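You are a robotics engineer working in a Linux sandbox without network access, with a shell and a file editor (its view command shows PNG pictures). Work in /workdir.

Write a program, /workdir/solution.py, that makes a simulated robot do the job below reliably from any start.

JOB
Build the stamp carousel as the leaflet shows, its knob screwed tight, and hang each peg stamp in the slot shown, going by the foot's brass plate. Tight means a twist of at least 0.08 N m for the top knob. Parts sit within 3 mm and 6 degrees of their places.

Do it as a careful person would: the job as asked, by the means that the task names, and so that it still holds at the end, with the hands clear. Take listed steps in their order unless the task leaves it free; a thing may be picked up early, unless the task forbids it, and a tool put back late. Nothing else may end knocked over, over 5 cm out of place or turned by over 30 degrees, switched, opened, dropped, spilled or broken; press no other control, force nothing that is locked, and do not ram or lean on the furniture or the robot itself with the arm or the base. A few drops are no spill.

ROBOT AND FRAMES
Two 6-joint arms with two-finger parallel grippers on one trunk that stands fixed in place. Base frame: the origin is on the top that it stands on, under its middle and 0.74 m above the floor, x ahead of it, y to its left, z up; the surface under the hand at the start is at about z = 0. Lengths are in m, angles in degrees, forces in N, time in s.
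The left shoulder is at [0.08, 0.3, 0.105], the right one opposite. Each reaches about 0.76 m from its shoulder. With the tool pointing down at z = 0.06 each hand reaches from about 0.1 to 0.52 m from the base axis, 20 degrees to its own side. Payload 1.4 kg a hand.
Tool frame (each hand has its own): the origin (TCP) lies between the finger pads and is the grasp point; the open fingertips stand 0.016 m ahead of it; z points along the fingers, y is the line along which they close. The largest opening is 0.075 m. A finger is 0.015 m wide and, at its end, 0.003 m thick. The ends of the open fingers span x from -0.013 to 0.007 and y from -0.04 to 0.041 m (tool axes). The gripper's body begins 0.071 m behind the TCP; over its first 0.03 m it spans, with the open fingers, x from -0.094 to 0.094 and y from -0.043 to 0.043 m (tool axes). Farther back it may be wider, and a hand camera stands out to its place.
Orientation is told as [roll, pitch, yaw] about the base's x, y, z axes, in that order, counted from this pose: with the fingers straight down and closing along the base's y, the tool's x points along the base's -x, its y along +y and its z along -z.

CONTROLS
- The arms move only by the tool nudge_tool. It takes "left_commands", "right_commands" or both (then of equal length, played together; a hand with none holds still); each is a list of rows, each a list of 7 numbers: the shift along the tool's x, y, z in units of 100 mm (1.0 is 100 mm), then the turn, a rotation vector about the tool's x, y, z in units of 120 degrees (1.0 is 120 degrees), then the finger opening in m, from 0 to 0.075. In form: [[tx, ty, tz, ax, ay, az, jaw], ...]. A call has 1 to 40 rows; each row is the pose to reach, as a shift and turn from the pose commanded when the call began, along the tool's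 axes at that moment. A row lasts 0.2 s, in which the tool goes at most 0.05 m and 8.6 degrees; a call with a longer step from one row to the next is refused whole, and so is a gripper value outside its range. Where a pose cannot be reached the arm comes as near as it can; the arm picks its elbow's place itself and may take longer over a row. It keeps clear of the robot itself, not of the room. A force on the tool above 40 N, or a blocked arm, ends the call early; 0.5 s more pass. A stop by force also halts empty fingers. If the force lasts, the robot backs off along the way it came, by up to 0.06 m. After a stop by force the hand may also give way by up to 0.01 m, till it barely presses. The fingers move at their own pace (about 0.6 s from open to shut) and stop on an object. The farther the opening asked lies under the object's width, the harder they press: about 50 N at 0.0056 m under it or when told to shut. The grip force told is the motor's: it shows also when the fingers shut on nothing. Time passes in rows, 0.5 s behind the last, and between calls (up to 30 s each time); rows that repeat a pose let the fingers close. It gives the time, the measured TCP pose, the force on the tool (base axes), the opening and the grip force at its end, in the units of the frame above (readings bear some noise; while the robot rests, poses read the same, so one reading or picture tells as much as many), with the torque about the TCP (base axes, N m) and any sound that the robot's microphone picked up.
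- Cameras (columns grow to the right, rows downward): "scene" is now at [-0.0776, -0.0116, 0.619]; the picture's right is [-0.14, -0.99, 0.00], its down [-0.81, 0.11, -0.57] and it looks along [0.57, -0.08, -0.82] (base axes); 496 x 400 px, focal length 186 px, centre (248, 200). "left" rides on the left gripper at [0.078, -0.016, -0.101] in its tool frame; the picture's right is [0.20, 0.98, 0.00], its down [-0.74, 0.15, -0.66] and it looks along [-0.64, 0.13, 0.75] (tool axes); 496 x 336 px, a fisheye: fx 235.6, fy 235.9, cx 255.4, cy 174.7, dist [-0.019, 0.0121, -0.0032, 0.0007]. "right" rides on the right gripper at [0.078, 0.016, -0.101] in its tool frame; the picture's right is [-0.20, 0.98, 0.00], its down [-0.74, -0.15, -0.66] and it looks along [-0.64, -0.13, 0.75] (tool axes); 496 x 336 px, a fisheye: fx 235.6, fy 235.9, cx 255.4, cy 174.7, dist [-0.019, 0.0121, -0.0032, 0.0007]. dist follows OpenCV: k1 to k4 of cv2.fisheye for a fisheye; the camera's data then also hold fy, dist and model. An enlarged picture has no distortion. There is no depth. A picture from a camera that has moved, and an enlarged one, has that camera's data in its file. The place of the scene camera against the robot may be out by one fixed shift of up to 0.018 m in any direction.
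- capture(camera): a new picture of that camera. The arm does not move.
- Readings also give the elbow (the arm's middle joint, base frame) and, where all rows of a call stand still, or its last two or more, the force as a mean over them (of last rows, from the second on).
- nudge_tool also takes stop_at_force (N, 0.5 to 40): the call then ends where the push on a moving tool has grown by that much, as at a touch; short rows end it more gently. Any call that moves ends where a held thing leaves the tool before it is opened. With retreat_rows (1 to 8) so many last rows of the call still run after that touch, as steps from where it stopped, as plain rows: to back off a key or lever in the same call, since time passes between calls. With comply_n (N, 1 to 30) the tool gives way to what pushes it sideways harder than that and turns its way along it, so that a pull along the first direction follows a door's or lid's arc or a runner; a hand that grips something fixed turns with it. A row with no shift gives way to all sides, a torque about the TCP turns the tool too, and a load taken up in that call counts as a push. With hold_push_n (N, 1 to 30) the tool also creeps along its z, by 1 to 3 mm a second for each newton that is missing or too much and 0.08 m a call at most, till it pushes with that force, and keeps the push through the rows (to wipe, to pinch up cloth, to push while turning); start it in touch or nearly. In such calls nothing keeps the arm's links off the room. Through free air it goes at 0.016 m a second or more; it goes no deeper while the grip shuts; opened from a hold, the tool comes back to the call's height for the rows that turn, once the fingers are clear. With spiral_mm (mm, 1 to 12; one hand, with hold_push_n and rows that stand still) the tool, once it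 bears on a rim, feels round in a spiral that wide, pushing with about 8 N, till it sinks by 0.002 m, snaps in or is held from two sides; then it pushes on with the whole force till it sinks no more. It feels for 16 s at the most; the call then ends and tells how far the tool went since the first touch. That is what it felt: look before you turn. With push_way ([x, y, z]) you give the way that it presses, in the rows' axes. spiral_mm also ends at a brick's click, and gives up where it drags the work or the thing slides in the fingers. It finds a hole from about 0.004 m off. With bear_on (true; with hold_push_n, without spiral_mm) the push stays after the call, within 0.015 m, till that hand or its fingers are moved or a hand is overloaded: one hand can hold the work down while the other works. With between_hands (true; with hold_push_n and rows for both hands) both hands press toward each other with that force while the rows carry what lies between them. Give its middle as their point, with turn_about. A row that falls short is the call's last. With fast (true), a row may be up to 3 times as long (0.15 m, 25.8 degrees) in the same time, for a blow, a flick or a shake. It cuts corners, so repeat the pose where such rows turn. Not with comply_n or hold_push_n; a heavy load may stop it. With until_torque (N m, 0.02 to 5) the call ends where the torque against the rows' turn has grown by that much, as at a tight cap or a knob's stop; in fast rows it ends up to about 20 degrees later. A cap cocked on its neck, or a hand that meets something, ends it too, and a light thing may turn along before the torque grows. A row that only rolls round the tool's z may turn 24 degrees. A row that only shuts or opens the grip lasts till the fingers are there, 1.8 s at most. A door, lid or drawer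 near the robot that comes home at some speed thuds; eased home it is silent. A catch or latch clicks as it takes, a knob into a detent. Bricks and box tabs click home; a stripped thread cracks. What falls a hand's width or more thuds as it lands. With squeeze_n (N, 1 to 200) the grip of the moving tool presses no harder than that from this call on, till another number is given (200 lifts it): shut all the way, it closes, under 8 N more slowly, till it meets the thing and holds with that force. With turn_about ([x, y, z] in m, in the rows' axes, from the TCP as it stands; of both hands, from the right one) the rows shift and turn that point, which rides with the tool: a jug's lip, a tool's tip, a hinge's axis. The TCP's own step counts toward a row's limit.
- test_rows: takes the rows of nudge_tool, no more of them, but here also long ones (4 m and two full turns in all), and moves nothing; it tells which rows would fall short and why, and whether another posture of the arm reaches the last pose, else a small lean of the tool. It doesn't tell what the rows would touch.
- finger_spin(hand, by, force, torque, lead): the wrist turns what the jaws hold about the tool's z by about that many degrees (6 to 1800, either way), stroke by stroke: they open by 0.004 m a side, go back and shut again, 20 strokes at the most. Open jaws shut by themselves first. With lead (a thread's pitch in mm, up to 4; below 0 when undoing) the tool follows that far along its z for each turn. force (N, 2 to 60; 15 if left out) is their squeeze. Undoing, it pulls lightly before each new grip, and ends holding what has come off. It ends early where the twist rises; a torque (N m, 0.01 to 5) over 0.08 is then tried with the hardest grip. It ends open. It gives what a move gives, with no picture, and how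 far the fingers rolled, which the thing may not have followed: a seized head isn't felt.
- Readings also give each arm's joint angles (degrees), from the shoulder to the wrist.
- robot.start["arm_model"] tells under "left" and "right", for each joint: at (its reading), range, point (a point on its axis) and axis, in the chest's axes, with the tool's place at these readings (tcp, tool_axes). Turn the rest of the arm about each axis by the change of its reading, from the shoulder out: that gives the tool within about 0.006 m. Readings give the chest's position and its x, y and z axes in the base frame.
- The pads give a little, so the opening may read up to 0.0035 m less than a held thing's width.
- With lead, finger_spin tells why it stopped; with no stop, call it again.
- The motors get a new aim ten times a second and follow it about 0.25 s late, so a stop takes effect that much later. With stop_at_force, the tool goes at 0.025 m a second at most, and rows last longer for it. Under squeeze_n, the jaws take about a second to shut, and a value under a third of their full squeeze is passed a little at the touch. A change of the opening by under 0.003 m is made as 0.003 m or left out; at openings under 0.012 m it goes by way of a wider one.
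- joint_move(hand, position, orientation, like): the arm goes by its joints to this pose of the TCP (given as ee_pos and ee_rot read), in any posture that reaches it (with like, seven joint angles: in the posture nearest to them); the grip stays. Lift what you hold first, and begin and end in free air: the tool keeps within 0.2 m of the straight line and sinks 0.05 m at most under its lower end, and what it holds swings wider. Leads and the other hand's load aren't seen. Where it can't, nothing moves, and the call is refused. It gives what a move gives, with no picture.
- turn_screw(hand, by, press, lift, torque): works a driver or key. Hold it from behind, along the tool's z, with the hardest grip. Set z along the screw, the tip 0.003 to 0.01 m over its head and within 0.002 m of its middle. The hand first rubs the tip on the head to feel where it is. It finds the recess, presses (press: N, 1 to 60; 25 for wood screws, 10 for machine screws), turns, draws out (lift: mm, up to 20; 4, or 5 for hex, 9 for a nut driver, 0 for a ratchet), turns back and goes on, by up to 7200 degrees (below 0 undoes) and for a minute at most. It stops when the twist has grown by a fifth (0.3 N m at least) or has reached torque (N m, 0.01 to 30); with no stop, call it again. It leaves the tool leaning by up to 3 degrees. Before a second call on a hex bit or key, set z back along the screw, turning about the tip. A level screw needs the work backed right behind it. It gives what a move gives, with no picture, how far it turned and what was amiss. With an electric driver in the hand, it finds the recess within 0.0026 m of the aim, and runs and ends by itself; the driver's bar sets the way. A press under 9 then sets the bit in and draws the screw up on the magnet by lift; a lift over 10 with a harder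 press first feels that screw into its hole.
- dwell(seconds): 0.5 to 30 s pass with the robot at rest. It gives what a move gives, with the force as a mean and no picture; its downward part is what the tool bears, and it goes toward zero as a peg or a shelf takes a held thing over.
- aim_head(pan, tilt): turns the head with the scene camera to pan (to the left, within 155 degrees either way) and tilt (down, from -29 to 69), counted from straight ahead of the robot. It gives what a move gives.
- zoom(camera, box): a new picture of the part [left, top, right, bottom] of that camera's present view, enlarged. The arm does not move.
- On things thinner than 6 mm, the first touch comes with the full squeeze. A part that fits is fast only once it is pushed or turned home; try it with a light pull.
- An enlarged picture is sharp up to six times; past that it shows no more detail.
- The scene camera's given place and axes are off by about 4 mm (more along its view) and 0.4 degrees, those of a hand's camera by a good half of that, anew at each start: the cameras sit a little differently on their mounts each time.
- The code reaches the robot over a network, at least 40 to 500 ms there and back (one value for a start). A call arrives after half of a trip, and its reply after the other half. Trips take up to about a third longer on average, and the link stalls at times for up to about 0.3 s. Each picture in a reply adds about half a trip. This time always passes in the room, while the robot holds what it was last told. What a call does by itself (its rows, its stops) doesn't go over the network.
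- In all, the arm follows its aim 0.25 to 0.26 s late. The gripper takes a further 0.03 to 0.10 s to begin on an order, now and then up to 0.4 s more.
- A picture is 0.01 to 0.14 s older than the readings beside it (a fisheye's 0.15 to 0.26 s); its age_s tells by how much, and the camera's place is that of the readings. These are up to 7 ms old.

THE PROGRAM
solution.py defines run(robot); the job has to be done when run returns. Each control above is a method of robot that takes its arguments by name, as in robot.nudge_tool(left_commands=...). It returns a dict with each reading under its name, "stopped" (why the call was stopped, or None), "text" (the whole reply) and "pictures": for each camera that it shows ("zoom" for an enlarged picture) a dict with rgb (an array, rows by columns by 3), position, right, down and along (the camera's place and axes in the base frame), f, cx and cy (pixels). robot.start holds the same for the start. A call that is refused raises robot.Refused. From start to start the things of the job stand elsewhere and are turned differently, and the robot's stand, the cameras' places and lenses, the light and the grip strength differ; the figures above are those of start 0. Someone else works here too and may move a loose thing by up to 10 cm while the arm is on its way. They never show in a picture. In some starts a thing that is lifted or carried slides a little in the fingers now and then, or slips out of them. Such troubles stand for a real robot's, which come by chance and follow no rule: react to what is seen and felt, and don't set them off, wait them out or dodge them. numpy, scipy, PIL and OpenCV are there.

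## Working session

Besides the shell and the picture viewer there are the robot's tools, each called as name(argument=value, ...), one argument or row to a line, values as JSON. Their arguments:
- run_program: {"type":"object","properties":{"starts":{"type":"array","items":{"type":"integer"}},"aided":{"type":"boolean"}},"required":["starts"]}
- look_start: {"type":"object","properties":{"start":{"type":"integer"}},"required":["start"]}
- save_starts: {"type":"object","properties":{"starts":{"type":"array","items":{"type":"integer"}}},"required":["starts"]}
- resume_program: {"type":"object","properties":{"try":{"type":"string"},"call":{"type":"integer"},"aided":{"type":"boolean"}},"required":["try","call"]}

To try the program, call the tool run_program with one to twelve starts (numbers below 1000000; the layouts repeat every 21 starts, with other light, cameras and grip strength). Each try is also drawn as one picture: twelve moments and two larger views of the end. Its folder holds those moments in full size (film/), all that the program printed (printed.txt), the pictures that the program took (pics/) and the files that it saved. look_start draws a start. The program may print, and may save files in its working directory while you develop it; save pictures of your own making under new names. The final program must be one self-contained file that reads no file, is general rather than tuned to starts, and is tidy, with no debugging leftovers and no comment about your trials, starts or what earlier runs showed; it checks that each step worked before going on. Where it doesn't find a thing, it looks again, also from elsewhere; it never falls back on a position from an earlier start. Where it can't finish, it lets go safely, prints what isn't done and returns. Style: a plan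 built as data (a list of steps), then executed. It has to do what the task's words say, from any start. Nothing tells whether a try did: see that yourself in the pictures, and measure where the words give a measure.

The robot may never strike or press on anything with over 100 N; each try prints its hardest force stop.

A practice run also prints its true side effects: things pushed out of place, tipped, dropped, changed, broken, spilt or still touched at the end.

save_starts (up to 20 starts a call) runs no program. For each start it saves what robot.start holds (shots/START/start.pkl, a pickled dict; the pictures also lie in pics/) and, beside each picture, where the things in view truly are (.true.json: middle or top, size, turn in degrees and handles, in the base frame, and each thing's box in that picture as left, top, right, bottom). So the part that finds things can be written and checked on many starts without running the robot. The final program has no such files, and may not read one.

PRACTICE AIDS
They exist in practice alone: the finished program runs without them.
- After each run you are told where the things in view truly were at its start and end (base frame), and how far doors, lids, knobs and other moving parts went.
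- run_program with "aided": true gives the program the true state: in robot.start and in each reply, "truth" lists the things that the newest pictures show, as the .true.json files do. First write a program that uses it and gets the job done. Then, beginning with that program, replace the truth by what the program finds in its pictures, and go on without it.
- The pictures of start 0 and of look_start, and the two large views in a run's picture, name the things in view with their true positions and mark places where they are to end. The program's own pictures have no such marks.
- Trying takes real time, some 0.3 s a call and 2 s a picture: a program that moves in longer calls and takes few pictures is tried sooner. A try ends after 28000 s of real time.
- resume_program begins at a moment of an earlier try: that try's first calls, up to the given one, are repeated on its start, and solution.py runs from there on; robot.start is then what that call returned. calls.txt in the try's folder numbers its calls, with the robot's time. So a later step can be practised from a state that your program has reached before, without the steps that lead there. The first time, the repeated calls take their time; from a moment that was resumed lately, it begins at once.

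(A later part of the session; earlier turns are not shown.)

View /workdir/o.png

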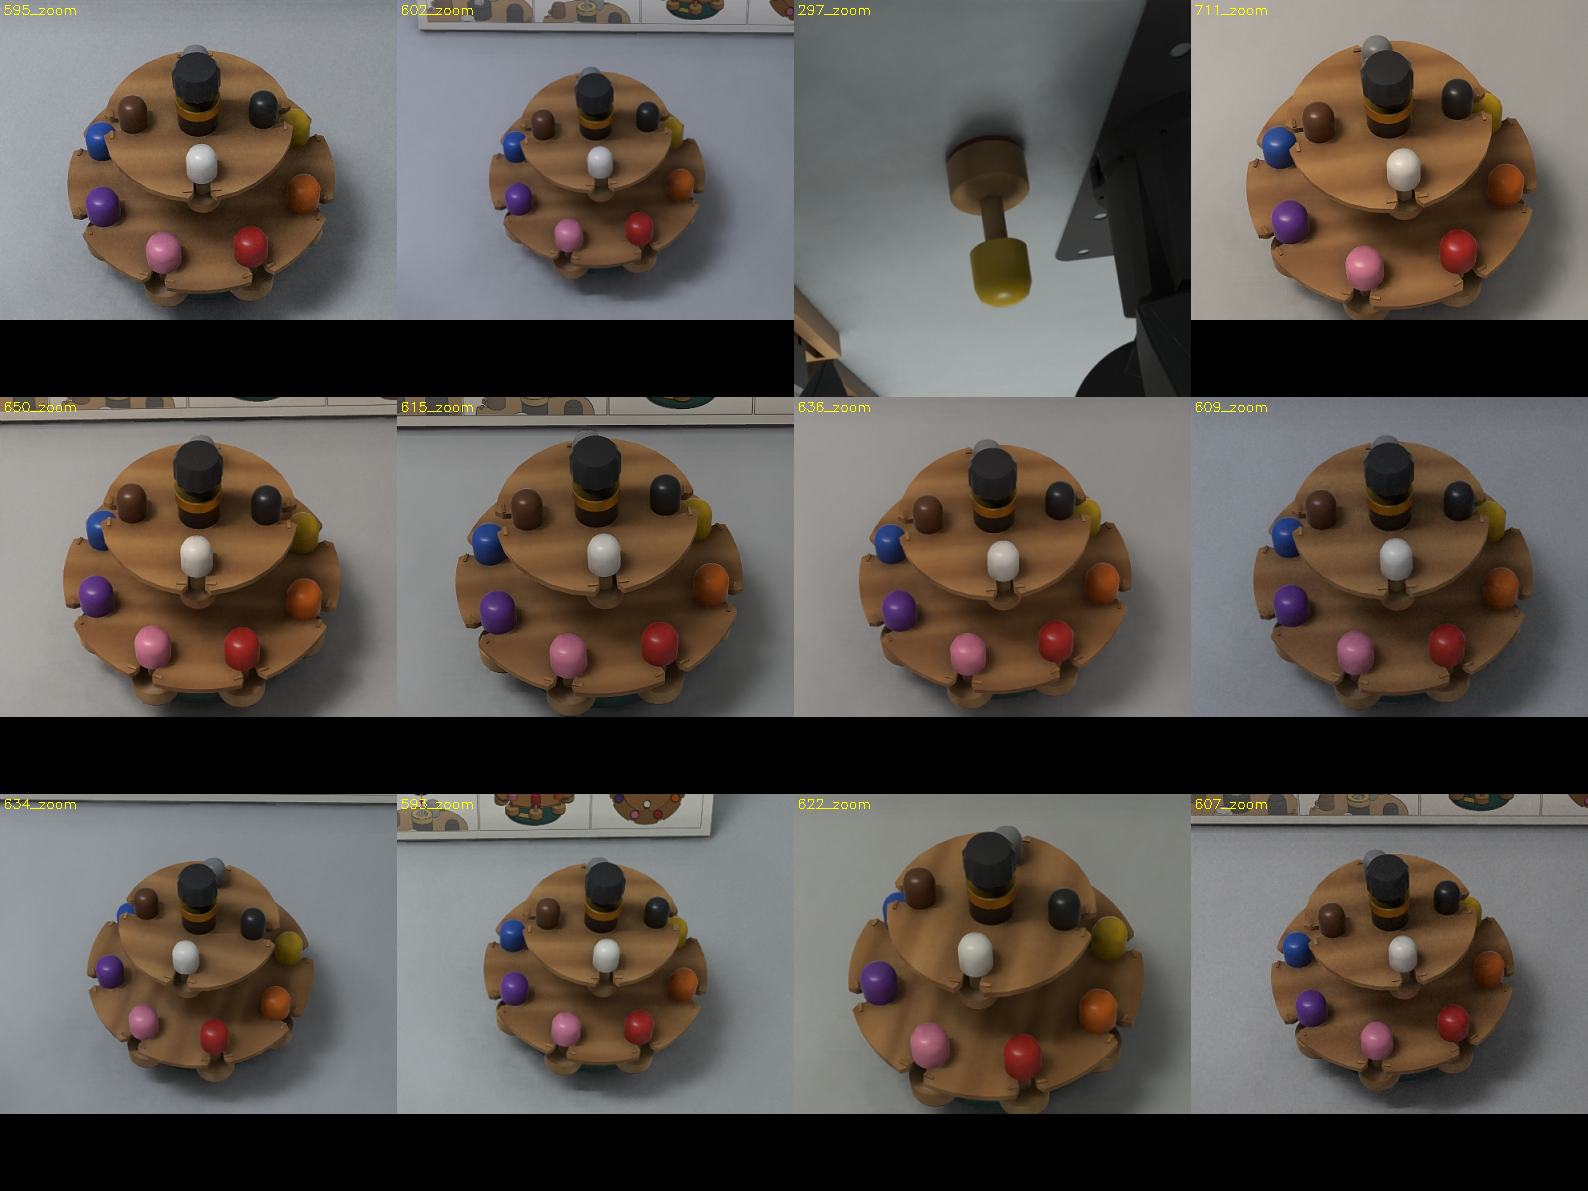

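View /workdir/runs/052_start153/film.png

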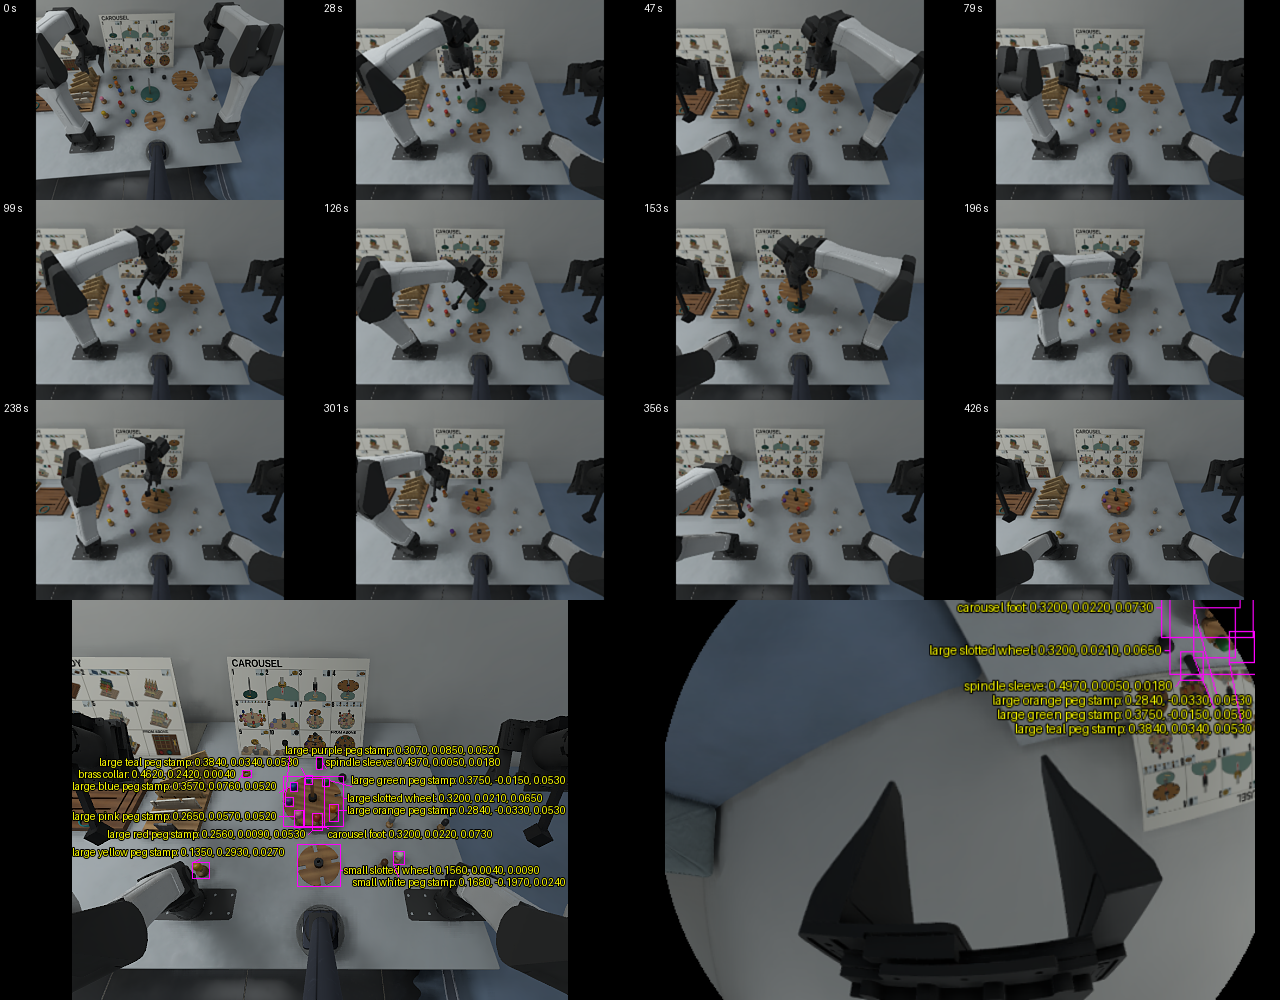

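```bash
cd /workdir && cat src/j_grips.py
```

```text
# ---------------------------------------------------------------- choosing how to hold a part

FINGER_END, PAD, HOVER, STROKE = vec(2, 0, 16) * MM, vec(1, 0, 11) * MM, 40 * MM, 100 * DEG
SPINS, PUSH, STAND_OFF = np.arange(36) * 10 * DEG, 42 * MM, 14 * MM
# For each kind of part: its width where it is held, and how far above its underside the fingers end.
HOLD = dict(collar=(26, 1.0), sleeve=(20.6, 23), lwheel=(23.6, 6), swheel=(23.6, 6), knob=(26.2, 9),
            lstamp=(19.8, 35.5), sstamp=(17.2, 30))
# For a part that lies on its side: its width and the distance from its underside at the places where it can be held.
HOLD_ACROSS = dict(collar=[(26, 1)], sleeve=[(20.6, 7), (20.6, 28)], knob=[(25.8, 7), (25.8, 15)],
                   lstamp=[(27.8, 7), (19.8, 41)], sstamp=[(20, 5), (17.2, 35)])


class Grip:
    """One arm's way to hold a part; `on_part` is the tool's pose in the part's frame."""

    def __init__(self, arm, part, on_part, width):
        self.arm, self.part, self.on_part = arm, part, on_part
        self.height, self.pivot, self.tilt = on_part(FINGER_END)[2], on_part(PAD)[2], angle_between(on_part.axis, -UP)
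        self.width, self.wide, self.ajar = width, width + 0.015, width + 0.009
        self.from_above, self.by_ends = self.tilt < 46 * DEG, abs(on_part.R[2, 1]) > 0.7
        self.hover = max(HOVER, FLIGHT_FLOOR - (self.height if self.from_above else 0.005))

    def tool(self, pose, spin):
        """The tool's pose for the part at `pose`, turned by `spin` about the part's axis."""
        return pose @ Pose(R=rot_z(spin)) @ self.on_part

    def spin_on(self, pose):
        """The spin that the hand now has on the part at `pose`."""
        return rotvec(self.tool(pose, 0).R.T @ self.arm.pose.R) @ self.on_part.R[2]

    def arc(self, pose, first, last):
        """Tool poses from one spin to another, the short way round."""
        return [self.tool(pose, first + wrap(last - first) * share) for share in np.linspace(0, 1, 21)[1:]]


def grip_from_above(arm, part, tilt):
    width, height = vec(*HOLD[part.kind]) * MM
    height += max(5 * MM * np.sin(tilt), -9 * MM * np.sin(tilt))
    return Grip(arm, part, Pose(height * UP, tool_axes(0, tilt)) @ Pose(-FINGER_END), width)


def on_end(part, pose):
    """Whether a part stands on one of its ends. A wheel counts as standing even where it leans."""
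    return part.keyed or abs(pose.axis[2]) > 0.95


def grips_on_table(arm, part, pose, tilts):
    """The grips on a part as it stands, leans or lies. The last two are held across, or a lying one by its two ends."""
    if on_end(part, pose):
        grips = [grip_from_above(arm, part, tilt * DEG) for tilt in tilts]
        return grips if upright(pose) else [Grip(arm, part, on_its_head(part) @ grip.on_part, grip.width) for grip in grips]
    holds = [(width * MM, along * MM, 0) for width, along in HOLD_ACROSS.get(part.kind, ())]
    holds += [(2 * part.middle, part.middle, np.pi / 2)] * int(abs(pose.axis[2]) < 0.3)
    return [Grip(arm, part, pose.inverse() @ Pose(pose(along * UP), tool_axes(yaw + way, tilt * DEG)) @ Pose(-PAD), width)
            for width, along, way in holds for yaw in azimuth(pose.axis) + vec(0, np.pi)
            for tilt in (-24, -15, -4, 8, 20, 32, 42)]


def unease(arm, checks):
    """The cost of a move [(space, tool pose, balls)]: nearness to things, limits, and poses that went wrong."""
    margin, strain, reach, gaps, palm = np.pi, 0.0, 0.0, {}, PALM_BALLS[arm.side]
    for _, pose, _ in checks:
        q = arm.joints_for(pose)
        margin = min(margin, joint_margin(q))
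        if margin < 2.5 * DEG or spare_reach(q) < 12 * MM or (pose(palm[:, :3])[:, 2] - palm[:, 3]).min() < 10 * MM:
            return np.inf
        stretch = max(0, 0.06 - spare_reach(q))
        strain = max(strain, ((q[4] - np.pi / 2) / (50 * DEG)) ** 2 + (q[5] / (100 * DEG)) ** 2 + (stretch / 0.015) ** 2)
    for space, pose, balls in checks:
        gaps[space] = np.minimum(gaps.get(space, 1.0), space.room(arm, pose, balls)[1:])
        if gaps[space].min() < 0.8 * MM:
            return np.inf
        reach = max(reach, space.outreach(pose, balls))
    crowding = sum(np.sum((np.maximum(0, 12 - gap / MM) / 3.5) ** 2) for gap in gaps.values())
    repeats = sum(5 * np.exp(-(norm(twist[3:]) / (25 * DEG)) ** 2 - (norm(twist[:2]) / 0.05) ** 2)
                  for twist in map(pose.twist_to, arm.mishaps))
    return crowding + repeats + (max(0, 12 - margin / DEG) / 4) ** 2 + (max(0, reach / MM - 15) / 10) ** 2 + 0.5 * strain


class Pick:
    """A way to take a part: the grip, its spin about the part, and a sideways shift before the lift.

    `cost` is that of the whole move, `crowding` that of the taking alone.
    """

    def __init__(self, cost, crowding, grip, spin, way_out):
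        self.cost, self.crowding, self.grip, self.spin, self.way_out = cost, crowding, grip, spin, way_out


def way_out(world, part, space):
    """A sideways shift after which the part can be lifted straight up."""
    pose, skin = world.pose(part), skin_points(part)
    away = unit((pose.p - world.pose(world.foot).p) * [1, 1, 0])
    shifts = [0 * UP] + [length * rot_z(angle * DEG) @ away
                         for length in (0.008, 0.016, 0.028, 0.042) for angle in (0, 40, -40) if not caught(pose)]
    room = [min(space.gaps(pose.shifted(shift + up * UP), skin)[1:].min() for up in (0.003, 0.02, HOVER, 0.06))
            for shift in shifts]
    return shifts[int(np.argmax(np.minimum(room, 0.005)))]


def choose_pick(world, part, seat, arms):
    """The easiest way to take the part from the table so that it can go to its seat, or None."""
    space, pose, best = Space(world, [part]), world.pose(part), Pick(1e3, 0, None, 0, 0 * UP)
    out, spins = way_out(world, part, space), SPINS if on_end(part, pose) else SPINS[:1]
    for arm in arms:
        for grip in grips_on_table(arm, part, pose, seat.tilts):
            spread, shut = hand_balls(arm, grip.wide), hand_balls(arm, grip.width)
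            tools = [grip.tool(pose, spin) for spin in spins]
            way = [(up * UP, spread) for up in (0, 0.012, 0.025, grip.hover)]
            way += [(out + up * UP, shut) for up in (0.003, HOVER) if out.any()]
            picks = np.array([unease(arm, [(space, tool.shifted(shift), balls) for shift, balls in way]) for tool in tools])
            price = seat.price(grip) if picks.min() < best.cost else np.inf
            if picks.min() + price < best.cost:
                screening = vec(*(space.screening(tool(arm.mount.p) + 0.016 * UP, pose(grip.pivot * UP)) for tool in tools))
                costs = (picks + 2 * screening)[:, None] + [seat.cost(grip, spin) for spin in seat.spins] + price
                if part.keyed:
                    costs[np.abs(wrap(spins[:, None] - seat.spins, np.pi / 2)) > DEG] = np.inf
                if costs.min() < best.cost:
                    k = costs.min(1).argmin()
                    best = Pick(costs.min(), picks[k], grip, spins[k], out)
    return best if best.grip else None


def choose_turn(seat, grips):
    """The easiest of these grips and its turn at the seat, or None."""
    options = [(seat.price(grip) + seat.cost(grip, turn), grip, turn)
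               for grip in grips for turn in seat.spins[::9 if grip.part.keyed else 1]]
    cost, grip, turn = min(options, key=lambda option: option[0])
    return (grip, turn) if cost < np.inf else None


class Seat:
    """A place for a part: `home` on its `parent`. It tells what a grip costs there, at each of its `spins`."""
    spins, best_tilt = SPINS, 22

    def blockers(self):
        return []

    def price(self, grip):
        """The hand's camera sees best from low down, with the fingers leaning away from it."""
        return ((grip.tilt / DEG - self.best_tilt) / 14) ** 2 + 4 * (grip.on_part.R[2, 0] > 0)


class SpindleSeat(Seat):
    """A place on the spindle, at a height above the table."""
    tilts, best_tilt = (28, 34, 22, 38, 16), 26

    def __init__(self, world, part, height):
        self.parent, self.height, self.home = world.foot, height, Pose(height * UP)
        self.space, self.foot = Space(world, [part]), world.pose(world.foot)
        self.over = self.foot.shifted((SPINDLE_TOP + 0.016) * UP)

    def landings(self, part):
        """Where a part that falls onto the spindle can come to rest: on its seat, or caught at the top."""
        cocked = [Pose(141 * MM * UP, rot(37 * DEG * level(angle))) @ Pose(-part.middle * UP) for angle in SPINS[::3]]
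        return [self.home] + dict(collar=cocked, sleeve=[], knob=[Pose(143 * MM * UP)]).get(part.kind, [Pose(133 * MM * UP)])

    def lowest(self, grip):
        """How far down the hand can take the part before the spindle's top meets the gripper."""
        return max(self.height + 1 * MM, SPINDLE_TOP + 7 * MM - grip.height - 78 * MM / np.cos(min(grip.tilt, 45 * DEG)))

    def price(self, grip):
        return super().price(grip) + ((self.lowest(grip) - self.height) / 0.025) ** 2

    def cost(self, grip, spin):
        balls, way = hand_balls(grip.arm, grip.ajar), (self.foot.shifted(self.lowest(grip) * UP), self.over)
        return unease(grip.arm, [(self.space, grip.tool(pose, spin), balls) for pose in way])


class StudSeat(SpindleSeat):
    """The threaded stud on the spindle's top. A spin is that at which a stroke of the knob begins."""
    tilts = (26, 30, 34, 22)

    def cost(self, grip, spin):
        balls, seated = hand_balls(grip.arm, grip.wide), self.foot @ self.home
        way = [(seated, spin - STROKE), (seated, spin - STROKE / 2), (seated, spin), (self.over, spin)]
        return unease(grip.arm, [(self.space, grip.tool(*place), balls) for place in way])


class SlotSeat(Seat):
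    """A wheel's slot. Its frame is that of a stamp hanging there, with x pointing out of the slot."""
    tilts = (22, 30, 14, 6, 36, -4, -14, -24)

    def __init__(self, world, part, wheel, number):
        slots, first, radius = SLOTS[wheel]
        size, angle = DIM[part.kind], first + number * 2 * np.pi / slots
        self.parent, self.neck = world.parts[wheel], size['z3'] * MM
        self.home = Pose(radius * level(angle) + (DIM[wheel]['t'] * MM - self.neck) * UP, rot_z(angle))
        self.rim = DIM[wheel]['R'] * MM - radius
        self.entry = self.rim + (size['R'] + 4) * MM
        self.wheel, self.skin, self.space = world.pose(self.parent), skin_points(part), Space(world, [part])
        self.axes, self.over = self.wheel.R @ self.home.R, self.wheel @ self.at(0, HOVER)

    def at(self, out, up):
        return self.home @ Pose([out, 0, up])

    def landings(self, part):
        """Where a stamp that falls in the slot can stay hanging."""
        return [self.at(out, 0) for out in vec(0, 6, 12) * MM]

    def blockers(self):
        """The loose parts that stand in the stamp's way into the slot."""
        way = [self.wheel @ self.at(self.entry * share, 5 * MM) for share in (0, 0.5, 1)]
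        return self.space.neighbours(way, self.skin, 4 * MM)

    def cost(self, grip, spin):
        """Beside the ease of the move, the camera should look along the slot, and not through the spindle."""
        shut, ajar = hand_balls(grip.arm, grip.width), hand_balls(grip.arm, grip.ajar)
        way = [(0, 0.0025, ajar), (0, 0.015, ajar), (0, HOVER, ajar),
               (self.entry / 2, 0.005, shut), (self.entry, 0.005, shut), (self.entry, HOVER, shut)]
        tool = grip.tool(Pose(), spin)
        eye = tool(grip.arm.mount.p)
        view = 3 * tool.R[0, 1] ** 2 + 4 * (eye[0] < 0) * np.exp(-(eye[1] / eye[0] * norm(self.home.p[:2]) / 0.014) ** 2)
        checks = [(self.space, grip.tool(self.wheel @ self.at(out, up), spin), balls) for out, up, balls in way]
        return view + unease(grip.arm, checks)


class TableSeat(Seat):
    """A free place on the table."""
    tilts = (22, 30, 14, 6, 36, -4, -14, -24, -34, -42)

    def __init__(self, space, home):
        self.parent, self.space, self.home, self.spins = None, space, home, SPINS if abs(home.axis[2]) > 0.95 else SPINS[:1]

    def price(self, grip):
        return super().price(grip) if upright(self.home) else 4.0 * grip.by_ends

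    def cost(self, grip, spin):
        balls, way = hand_balls(grip.arm, grip.wide), [self.home.shifted(up * UP) for up in (0, 0.02, grip.hover)]
        return unease(grip.arm, [(self.space, grip.tool(pose, spin), balls) for pose in way])


class OtherHand(Seat):
    """The other hand, which takes a toppled part by its upper end on the way to a `seat`."""
    spins, tilts = SPINS[:1], (22, 30, 14)

    def __init__(self, world, part, seat):
        self.world, self.part, self.space = world, part, Space(world, [part])
        grips = [grip_from_above(arm, part, tilt * DEG) for arm in world.arms.values() for tilt in seat.tilts[:3]]
        self.takers = [(min([seat.cost(grip, spin) for spin in seat.spins] + [30]) + seat.price(grip), grip) for grip in grips]

    def meetings(self, held):
        """The ways (cost, grip, spin) in which the other hand gets past the one that has the part."""
        giver = placed(np.vstack([hand_balls(held.arm, opening) for opening in (held.width, held.ajar)]), held.on_part)
        for cost, grip in self.takers:
            balls = np.vstack([hand_balls(grip.arm, opening) for opening in (grip.width, grip.wide)])
            for spin in SPINS[::3] if grip.arm is not held.arm else ():
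                gap = np.inf
                for back in (0, 0.015, HOVER):
                    if gap > 5 * MM:
                        taker = placed(balls, grip.tool(Pose(back * UP), spin))
                        gap = min(gap, (cdist(taker[:, :3], giver[:, :3]) - taker[:, 3:] - giver[:, 3]).min())
                if gap > 5 * MM:
                    yield cost + (max(0, 18 - gap / MM) / 3) ** 2, grip, spin

    def price(self, grip):
        return min((meeting[0] for meeting in self.meetings(grip)), default=np.inf)

    def cost(self, grip, spin):
        return 0.0

    def choose(self, held):
        """Tries places in the air at random. Gives the part's pose, and the other hand's grip and spin, or None."""
        meetings, giver, best, least = sorted(self.meetings(held), key=lambda meeting: meeting[0])[:30], held.arm, None, np.inf
        foot, chance = self.world.pose(self.world.foot).p, np.random.default_rng(0)
        for k in range(12000 * bool(meetings)):
            cost, grip, spin = meetings[k % len(meetings)]
            point = chance.uniform((0.16, -0.16, 0.12), (0.38, 0.16, 0.27))
            yaw, tilt, roll = chance.uniform((-70, 10, -100), (70, 110, 100)) * DEG
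            taker = Pose(point, tool_axes(azimuth(point - grip.arm.shoulder) + yaw, tilt) @ rot_z(roll))
            pose = taker @ grip.tool(Pose(), spin).inverse()
            tool = held.tool(pose, 0)
            cost += (point[2] / 0.12) ** 2 + 4 * np.exp(-(norm((point - foot)[:2]) / 0.11) ** 2)
            apart = giver.side * (tool(-0.2 * UP) - taker(-0.2 * UP))[1]
            margins = (joint_margin(arm.solve(place)) for arm, place in ((giver, tool), (grip.arm, taker)))
            if cost < least and apart > 0.12 and all(margin > 8 * DEG for margin in margins):
                for hand, poses in ((held, [tool]), (grip, [taker, taker.shifted(HOVER * pose.axis)])):
                    balls = hand_balls(hand.arm, hand.wide) + [0, 0, 0, 0.012]
                    cost += unease(hand.arm, [(self.space, place, balls) for place in poses])
                    cost += 20 * (min(self.space.gaps(place, balls)[0] for place in poses) < 0.025)
                if cost < least:
                    best, least = (pose, grip, spin), cost
        return best


def choose_push(world, part):
    """The easiest way to slide the carousel off a part by its large wheel: arm, tool pose at the rim, direction. Or None."""
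    wheel, built = world.parts['lwheel'], [world.foot] + [other for other in world.parts.values() if other.mounted]
    hub, skin = world.pose(wheel), np.vstack([placed(skin_points(other), world.pose(other)) for other in built])
    before, touching, after = Space(world), Space(world, [wheel]), Space(world, built + [part])
    options, toward = [], unit((world.pose(part)(part.middle * UP) - hub.p) * [1, 1, 0])
    for way in (level(azimuth(hub.R[:, 0]) + k * np.pi / 4) for k in range(8)):
        if way @ toward < -0.3 and after.gaps(Pose(PUSH * way), skin)[1:].min() > 5 * MM:
            rim = hub.p - (DIM['lwheel']['R'] + 4) * MM * way - 6 * MM * UP
            for arm, yaw, tilt in product(world.arms.values(), SPINS, (-10, 5, 20)):
                tool = Pose(rim, tool_axes(yaw, tilt * DEG)) @ Pose(-FINGER_END)
                stops = (before, HOVER * UP - STAND_OFF * way), (before, -STAND_OFF * way), (touching, 0), (after, PUSH * way)
                cost = unease(arm, [(space, tool.shifted(shift), hand_balls(arm, 0)) for space, shift in stops])
                options.append((cost + 20 * way @ toward, arm, tool, way))
    cost, *push = min(options, key=lambda option: option[0], default=[np.inf])
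    return push if cost < np.inf else None


def spare_places(world, part, arm, count=3):
    """Roomy places on the table, away from the carousel and within easy reach of the arm, the best first."""
    space, foot = Space(world, [part]), world.pose(world.foot).p
    places = table_grid(((0.14, 0.49), (-0.28, 0.29)), 0.01).reshape(-1, 3)
    room = (np.linalg.norm(places[:, None, :2] - space.rows[:, :2], axis=2) - space.rows[:, 6]).min(1)
    room = np.minimum(room, np.linalg.norm(places - foot, axis=1) - 0.135) - part.radius
    stretch = np.abs(np.linalg.norm((places - arm.shoulder)[:, :2], axis=1) - 0.3)
    score = np.where(room > 0.012, np.minimum(room, 0.055) - 0.5 * np.maximum(stretch - 0.06, 0), -np.inf)
    for _ in range(count):
        if score.max() > -np.inf:
            best = places[score.argmax()]
            score[np.linalg.norm(places - best, axis=1) < 0.05] = -np.inf
            yield best
```

```bash
cd /workdir && cat src/i_space.py && cat src/f_arm.py
```

```text
# ---------------------------------------------------------------- room to move

def finger_points():
    z, back, thick = np.array(FINGER_SECTIONS[::-1], float).T
    points = []
    for depth in (16, 12, 8, 3, -3, -10, -18, -27, -36, -45, -54, -62):
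        rear = np.interp(depth, z, back)
        for x in np.linspace(rear, 7, int(np.clip((7 - rear) / 5, 3, 9))):
            points += [[x, 0, depth, 0], [x, np.interp(depth, z, thick), depth, 0]]
    return np.array(points) * MM


def palm_balls(side):
    balls = [[x, y, -68, 6] for x in np.linspace(-88, 1, 10) for y in np.linspace(-37, 37, 8)]
    balls += [[x, y, -82, 13] for x in np.linspace(-81, -6, 5) for y in (-30, 0, 30)]
    balls += [[-44, 0, z, 32] for z in (-110, -140, -170)] + [[-84, 0, -102, 19]]
    balls += [[-16 + 88 * t, -16 * side * t, -123 + 7 * t, 8] for t in np.linspace(0, 1, 9)] + [[88, -18 * side, -112, 20]]
    return np.array(balls) * MM


def cylinders_of(part):
    """Upright cylinders around the part's pieces: height of the middle, radius, half height."""
    rows = []
    for piece in part.shape:
        if piece.kind != 'mark':
            top = piece.points[:, 2].max()
            bottom = piece.points[:, 2].min() - piece.thickness
            rows.append([(top + bottom) / 2, np.hypot(*piece.points[:, :2].T).max(), (top - bottom) / 2])
    return np.array(rows)


def skin_points(part):
    """Points on the part's surface, as balls of no size."""
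    rings = [circle(radius, middle + up * half, int(12 + radius / 0.002))
             for middle, radius, half in cylinders_of(part) for up in (-1, 0, 1)]
    return np.pad(np.vstack(rings), ((0, 0), (0, 1)))


FLIGHT_FLOOR, SPINDLE_TOP = 62 * MM, DIM['foot']['z3'] * MM
FINGER_POINTS = finger_points()
PALM_BALLS = {side: palm_balls(side) for side in (1, -1)}
# The robot's mast and the columns of its arms: middle, axis, radius, half height.
FIXTURES = [[0, 0, 0.35, *UP, 0.065, 0.35], [0.06, 0.3, 0.04, *UP, 0.055, 0.04], [0.06, -0.3, 0.04, *UP, 0.055, 0.04]]


def placed(balls, pose):
    return np.c_[pose(balls[:, :3]), balls[:, 3]]


def hand_balls(arm, opening, load=None):
    """Balls (x, y, z, radius) in the tool's frame for a hand and its load (part, pose in the hand)."""
    finger = FINGER_POINTS + [0, opening / 2, 0, 0]
    balls = [finger, finger * [1, -1, 1, 1], PALM_BALLS[arm.side]]
    if load:
        balls.append(placed(skin_points(load[0]), load[1]))
    return np.vstack(balls)


def elbow_room(arm, q, balls):
    """How far a hand stays out of the zones round its own upper arm and the other shoulder, which the robot does not enter."""
    tool, joints, _ = arm.chain(q)
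    points, way = tool(balls[:, :3]), unit(joints[2] - joints[1])
    along = ((points - joints[1]) @ way).clip(0, UPPER_ARM)
    own = np.linalg.norm(points - joints[1] - along[:, None] * way, axis=1) - np.interp(along, (0, 0.04), (0.048, 0.04))
    other = np.linalg.norm(points - vec(0.08, -0.3 * arm.side, 0.105), axis=1) - 0.055
    return min((np.minimum(own, other) - balls[:, 3]).min(), 0.03)


def base_gaps(points):
    """How far points stay out of the boxes over the arms' base plates, which the robot does not enter."""
    beyond = np.abs(np.abs(points) - (0.06, 0.3, 0)) - (0.036, 0.1, 0.052)
    return np.linalg.norm(np.maximum(beyond, 0), axis=1, keepdims=True) - 6 * MM


class Space:
    """What a hand has to keep clear of: the table and its clutter, the robot's fixtures, the parts, and further `balls`."""

    def __init__(self, world, without=(), balls=()):
        frames, rows, self.owners = world.frames(world.belief.x), list(FIXTURES), [None] * (2 + len(FIXTURES))
        for part in world.parts.values():
            if part.known and part not in without and not part.held:
                pose = frames[part][0]
                rows += [[*pose(middle * UP), *pose.axis, radius, half] for middle, radius, half in cylinders_of(part)]
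                self.owners += [part] * len(cylinders_of(part))
        self.rows = np.array(rows + [[*ball[:3], *UP, ball[3], ball[3]] for ball in balls])
        self.clutter, self.fence = world.clutter, world.fence
        self.floor = FLIGHT_FLOOR if world.foot.known else SPINDLE_TOP + 0.025

    def gaps(self, pose, balls):
        """The distance of the balls from the table, from the clutter and from each other thing, up to 3 cm."""
        points, radii = pose(balls[:, :3]), balls[:, 3:]
        size = np.hypot(self.rows[:, 6], self.rows[:, 7])[:, None] + 0.03
        low, high = (points - radii).min(0), (points + radii).max(0)
        near = np.all((self.rows[:, :3] + size > low) & (self.rows[:, :3] - size < high), 1)
        middle, axis, (radius, half) = self.rows[near, :3], self.rows[near, 3:6], self.rows[near, 6:].T
        along = points @ axis.T - np.sum(middle * axis, 1)
        square_distance = np.sum(points ** 2, 1)[:, None] - 2 * points @ middle.T + np.sum(middle ** 2, 1)
        side, end = np.sqrt(np.maximum(square_distance - along ** 2, 0)) - radius, np.abs(along) - half
        distance = np.minimum(np.maximum(side, end), 0) + np.hypot(np.maximum(side, 0), np.maximum(end, 0))
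        gaps = np.full(len(self.rows), 0.03)
        gaps[near] = (distance - radii).min(0)
        outside = [(points @ faces[:, :3].T + faces[:, 3]).max(1, keepdims=True) - radii for faces in self.clutter]
        clutter = min(map(np.min, outside + [base_gaps(points) - radii]))
        return np.minimum(np.r_[(points[:, 2:] - radii).min(), clutter, gaps], 0.03)

    def room(self, arm, pose, balls):
        """The gaps of an arm's hand, followed by that to the robot's own arms."""
        return np.r_[self.gaps(pose, balls), elbow_room(arm, arm.joints_for(pose), balls)]

    def neighbours(self, poses, balls, within):
        """The loose parts that come this near to the balls at any of these poses, the nearest first."""
        gaps = np.min([self.gaps(pose, balls) for pose in poses], 0)
        near = dict.fromkeys(self.owners[k] for k in np.argsort(gaps) if gaps[k] < within)
        return [part for part in near if part and part.loose and part.name != 'foot']

    def screening(self, eye, point):
        """How much stands in the line of sight: 0 for nothing, 1 or more for each thing that blocks it."""
        sight = np.pad(np.linspace(eye, point, 30), ((0, 0), (0, 1)))
        return float(np.sum(np.maximum(0, 1 - self.gaps(Pose(), sight)[1:] / 0.012)))

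    def outreach(self, pose, balls):
        """How far low parts of the hand stand out of the area where the parts were laid out."""
        points = pose(balls[:, :3])
        beyond = (points[:, :2] @ self.fence[:, :2].T + self.fence[:, 2]).max(1) + balls[:, 3]
        return float((beyond - 0.3 * (points[:, 2] - balls[:, 3])).max())


def fence_around(points):
    """The sides (normal, offset) of the smallest box along the base's axes that holds these places."""
    low, high = np.min(points, 0), np.max(points, 0)
    return np.array([[1, 0, -high[0]], [0, 1, -high[1]], [-1, 0, 0.0], [0, -1, low[1]]])


def line(a, b, step=0.012):
    """Poses from a to b, without a."""
    twist = a.twist_to(b)
    count = int(np.ceil(max(norm(twist[:3]) / step, norm(twist[3:]) / (5 * DEG), 1)))
    return [a.nudged(twist * (k + 1) / count) for k in range(count)]


def swing(arm, a, b):
    """Tool poses on the way between two sets of joint angles, without the first."""
    count = int(np.ceil(max(np.abs(b - a).max() / (4 * DEG), norm(arm.pose_at(a).p - arm.pose_at(b).p) / 0.012, 1)))
    return [arm.pose_at(a + (b - a) * (k + 1) / count) for k in range(count)]


def raised(arm, pose, height):
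    """Joint angles for this pose lifted to a height, drawn away from the nearer shoulder, and leaning out if need be."""
    rise, away = max(0, height - pose.p[2]), (pose.p - arm.shoulder * [1, arm.side * np.sign(pose.p[1]), 1]) * [1, 1, 0]
    top = pose.p + rise * UP + np.clip(0.17 - norm(away), 0, 2 * rise) * unit(away)
    across = np.cross(unit((top - arm.shoulder) * [1, 1, 0]), UP)
    for lean in np.arange(0, 61, 4) * DEG:
        q = arm.joints_for(Pose(top, rot(across * lean) @ pose.R))
        if joint_margin(q) > (3 * DEG if rise else 0):
            return q
    return None


def late_climbs(arm, low, near, far):
    """Corners (joint angles) of ways that keep to the height of `low` under a part of the swing from `near` to `far`."""
    height = arm.pose_at(low).p[2]
    for share in (0.7, 0.55, 0.4, 0.25, 0.1) if arm.pose_at(near).p[2] > height + 0.02 else ():
        over = arm.pose_at(near + share * (far - near))
        under = arm.joints_for(over.shifted((height - over.p[2]) * UP))
        if joint_margin(under) > 3 * DEG:
            yield low, under, near + (share + 0.15) * (far - near), far


def sidesteps(space, arm, start, balls):
    """Short straight ways out of a tight place, on which the hand comes no nearer to anything, the roomiest first."""
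    now, ways = space.room(arm, start, balls), []
    for angle, rise in product(SPINS[::3], (0, 0.015, -0.008)) if now[1:].min() < 0.012 else ():
        way = line(start, start.shifted(0.025 * level(angle) + rise * UP), 3 * MM)
        if min(joint_margin(arm.joints_for(pose)) for pose in way) > 0:
            gaps = np.array([space.room(arm, pose, balls) for pose in way])
            if np.all(gaps > np.minimum(now - 0.5 * MM, 4 * MM)):
                ways.append((gaps[-1, 1:].min() + gaps[1, 1:].min(), way))
    yield from (way for _, way in sorted(ways, key=lambda option: -option[0])[:3])


def route(space, arm, start, goal, balls, loaded):
    """The lowest way from one pose to another that keeps well clear of everything, or None. A load climbs as late as it can."""
    first, last = arm.joints_for(start), arm.joints_for(goal)
    if first is None or joint_margin(last) < 0:
        return None
    ends = [(pose.p, space.room(arm, pose, balls)) for pose in (start, goal)]

    def way_by(corners, least):
        legs = [swing(arm, a, b) for a, b in zip((first, *corners), (*corners, last)) if norm(a - b) > 1e-4]
        slack = 0.0
        for pose in (pose for leg in legs for pose in leg):
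            wanted = np.min([gaps - 0.002 + 0.1 * norm(pose.p - p) for p, gaps in ends], 0).clip(None, 0.016)
            gaps = space.room(arm, pose, balls)
            slack = min(slack, (gaps - wanted).min() if np.all(gaps > wanted.clip(None, 0.004)) else -1)
            if slack < least:
                break
        return slack, legs

    best, best_slack, tops, low = None, -0.008, [first, last], None
    lowest = min(pose.p[2] + max(0, space.floor - (pose(balls[:, :3])[:, 2] - balls[:, 3]).min()) for pose in (start, goal))
    for height in np.arange(lowest, max(0.3, lowest, start.p[2], goal.p[2]) + 0.01, 0.015):
        tops = [top if q is None else q for top, q in zip(tops, (raised(arm, start, height), raised(arm, goal, height)))]
        low = tops[0] if low is None else low
        slack, legs = way_by(tops, best_slack)
        if slack == 0:
            lower = (way_by(corners, 0) for corners in late_climbs(arm, low, *tops) if loaded)
            return next((legs for slack, legs in lower if slack == 0), legs)
        if slack > best_slack:
            best, best_slack = legs, slack
    return best
# ---------------------------------------------------------------- the arms

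DOWN = np.diag([-1.0, 1.0, -1.0])
WRIST_TO_TOOL = np.array([[0, 0, 1.0], [0, 1, 0], [-1, 0, 0]])
JOINT_LOW, JOINT_HIGH = vec(-148, -88, 2, -88, 2, -118) * DEG, vec(173, 118, 175, 88, 178, 118) * DEG
UPPER_ARM, FOREARM, WRIST, TOOL = 0.264, vec(0.245, 0, 0.06), 0.074, vec(0.1664, 0, -0.044)
BACKLASH = 0.08 * DEG
PLAY = vec(0.55 * MM, 0.55 * MM, 0.55 * MM, 0.16 * DEG, 0.16 * DEG, 0.16 * DEG)
OPEN = 0.075


def tool_axes(yaw, tilt):
    """Fingers pointing down, leaning by `tilt` toward `yaw`, and closing level."""
    return rot_z(yaw) @ rot_y(-tilt) @ DOWN


def joint_margin(q):
    return -np.pi if q is None else float(min((q - JOINT_LOW).min(), (JOINT_HIGH - q).min()))


def spare_reach(q):
    """How much farther the arm could stretch."""
    return (UPPER_ARM + norm(FOREARM)) * (1 - np.cos((q[2] - np.arctan2(FOREARM[2], FOREARM[0])) / 2))


def carried(parent, rest, x=None, at=None):
    """Pose and slopes of a thing that sits at `rest` on a parent (pose, slopes), off by the unknowns x[at]."""
    pose = parent[0] @ (rest if at is None else rest.nudged(x[at]))
    slopes = parent[1].copy()
    slopes[:3] -= skew(pose.p - parent[0].p) @ slopes[3:]
    if at is not None:
        slopes[:3, at.start:at.start + 3] += parent[0].R
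        slopes[3:, at.start + 3:at.stop] += parent[0].R
    return pose, slopes


class Arm:
    """An arm's kinematics, its last readings, and how its true pose differs from them."""

    def __init__(self, name, belief, start):
        self.name, self.belief = name, belief
        self.side = 1 if name == 'left' else -1
        self.shoulder = vec(0.06, 0.3 * self.side, 0.105)
        belief.reset(name, [5 * MM, 5 * MM, 3 * MM] + list(vec(0.6, 0.8, 0.8, 1.8, 1.5, 3.0) * DEG))
        belief.reset(name + ' play', PLAY)
        belief.reset(name + ' eye', [2.2 * MM] * 3 + [0.25 * DEG] * 3)
        self.lag, self.base_angle = 0.0, 0.0
        self.read(start)
        self.command, self.droop, self.jaw = self.reading, np.zeros(6), OPEN
        self.target, self.way_back, self.mishaps, self.held_width = None, [], [], 0.0
        self.mount = self.reading.inverse() @ View(start['pictures'][name]).stated
        self.shapes = dict(palm=palm_shape(self.side), finger={s: finger_shape(s) for s in (1, -1)},
                           rim={s: rim_shape(s) for s in (1, -1)})

    def chain(self, q):
        """The tool's pose, and a point and the axis of each joint."""
        s = -self.side
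        R = rot_z(s * q[0])
        points, axes = [self.shoulder, self.shoulder + 0.02 * R[:, 0]], [s * UP] + [R[:, 1]] * 3
        for angle, link in ((q[1], UPPER_ARM * UP), (q[2] - np.pi / 2, FOREARM), (q[3], vec(WRIST, 0, 0))):
            R = R @ rot_y(angle)
            points.append(points[-1] + R @ link)
        axes.append(-s * R[:, 2])
        R = R @ rot_z(-s * (q[4] - np.pi / 2))
        axes.append(s * R[:, 0])
        R = R @ rot_x(s * q[5])
        return Pose(points[-1] + R @ TOOL, R @ WRIST_TO_TOOL), np.array(points + points[-1:]), np.array(axes)

    def solve(self, pose):
        """The joint angles of a tool pose, or None where it is too far."""
        s = -self.side
        M = pose.R @ WRIST_TO_TOOL.T
        wrist = pose.p - M @ TOOL - self.shoulder
        heading = azimuth(wrist)
        M = rot_z(-heading) @ M
        pitch = np.arctan2(-M[2, 0], M[0, 0])
        r, z = np.hypot(wrist[0], wrist[1]) - 0.02 - WRIST * np.cos(pitch), wrist[2] + WRIST * np.sin(pitch)
        a, b, d = UPPER_ARM, norm(FOREARM), np.hypot(r, z)
        if not 0.03 < d < a + b - 0.002:
            return None
        lean = np.arctan2(r, z) - np.arccos((a * a + d * d - b * b) / (2 * a * d))
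        elbow = np.pi - np.arccos((a * a + b * b - d * d) / (2 * a * b)) + np.arctan2(FOREARM[2], FOREARM[0])
        return vec(s * heading, lean, elbow, pitch - lean - elbow + np.pi / 2,
                   np.pi / 2 - s * np.arcsin(np.clip(M[1, 0], -1, 1)), s * np.arctan2(-M[1, 2], M[1, 1]))

    def read(self, reply):
        R = Rotation.from_euler('xyz', reply[self.name + '_ee_rot'], degrees=True).as_matrix() @ DOWN
        self.reading = Pose(reply[self.name + '_ee_pos'], R)
        self.joints = self.solve(self.reading)
        if self.joints is None:
            self.joints = np.delete(reply[self.name + '_joint angles'], 2) * DEG
        self.opening, self.force = reply[self.name + '_grip_width'], norm(reply[self.name + '_wrist_force'])
        self.pass_through(self.joints)

    def pass_through(self, q):
        """Follows the base joint's backlash."""
        if abs(q[0] - self.base_angle) > BACKLASH:
            self.lag = float(np.clip(self.lag - (q[0] - self.base_angle), -BACKLASH, BACKLASH))
            self.base_angle = q[0]

    def errors(self, x):
        own = x[self.belief.at[self.name]]
        return own[:3], own[3:] + vec(self.lag, 0, 0, 0, 0, 0), x[self.belief.at[self.name + ' play']]

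    def tool(self, x):
        """The tool's true pose and its slopes."""
        shift, offsets, play = self.errors(x)
        pose, points, axes = self.chain(self.joints + offsets)
        slopes, first = np.zeros((6, len(x))), self.belief.at[self.name].start
        slopes[:3, first:first + 3] = np.eye(3)
        slopes[:, first + 3:first + 9] = np.c_[np.cross(axes, pose.p - points), axes].T
        slopes[:, self.belief.at[self.name + ' play']] = np.eye(6)
        return pose.shifted(shift).nudged(play), slopes

    @property
    def pose(self):
        return self.tool(self.belief.x)[0]

    @property
    def aim(self):
        """The reading at which the arm should come to rest under its present command."""
        return self.command.nudged(self.droop)

    def joints_for(self, pose):
        """The joint readings at which the tool truly has this pose, or None."""
        shift, offsets, play = self.errors(self.belief.x)
        q = self.solve(pose.nudged(-play).shifted(-shift))
        return None if q is None else q - offsets

    def pose_at(self, q):
        shift, offsets, play = self.errors(self.belief.x)
        return self.chain(q + offsets)[0].shifted(shift).nudged(play)

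    def bodies(self, tool, own_camera):
        """The hand as a camera sees it."""
        bodies = {f'{self.name} palm': (self.shapes['palm'][:1 if own_camera else None], *tool)}
        for s in (1, -1):
            finger = carried(tool, Pose([0, s * self.opening / 2, 0]))
            bodies[f'{self.name} finger {s}'] = (self.shapes['finger'][s], *finger)
            if own_camera:
                bodies[f'rim {s}'] = (self.shapes['rim'][s], *finger)
        return bodies
```

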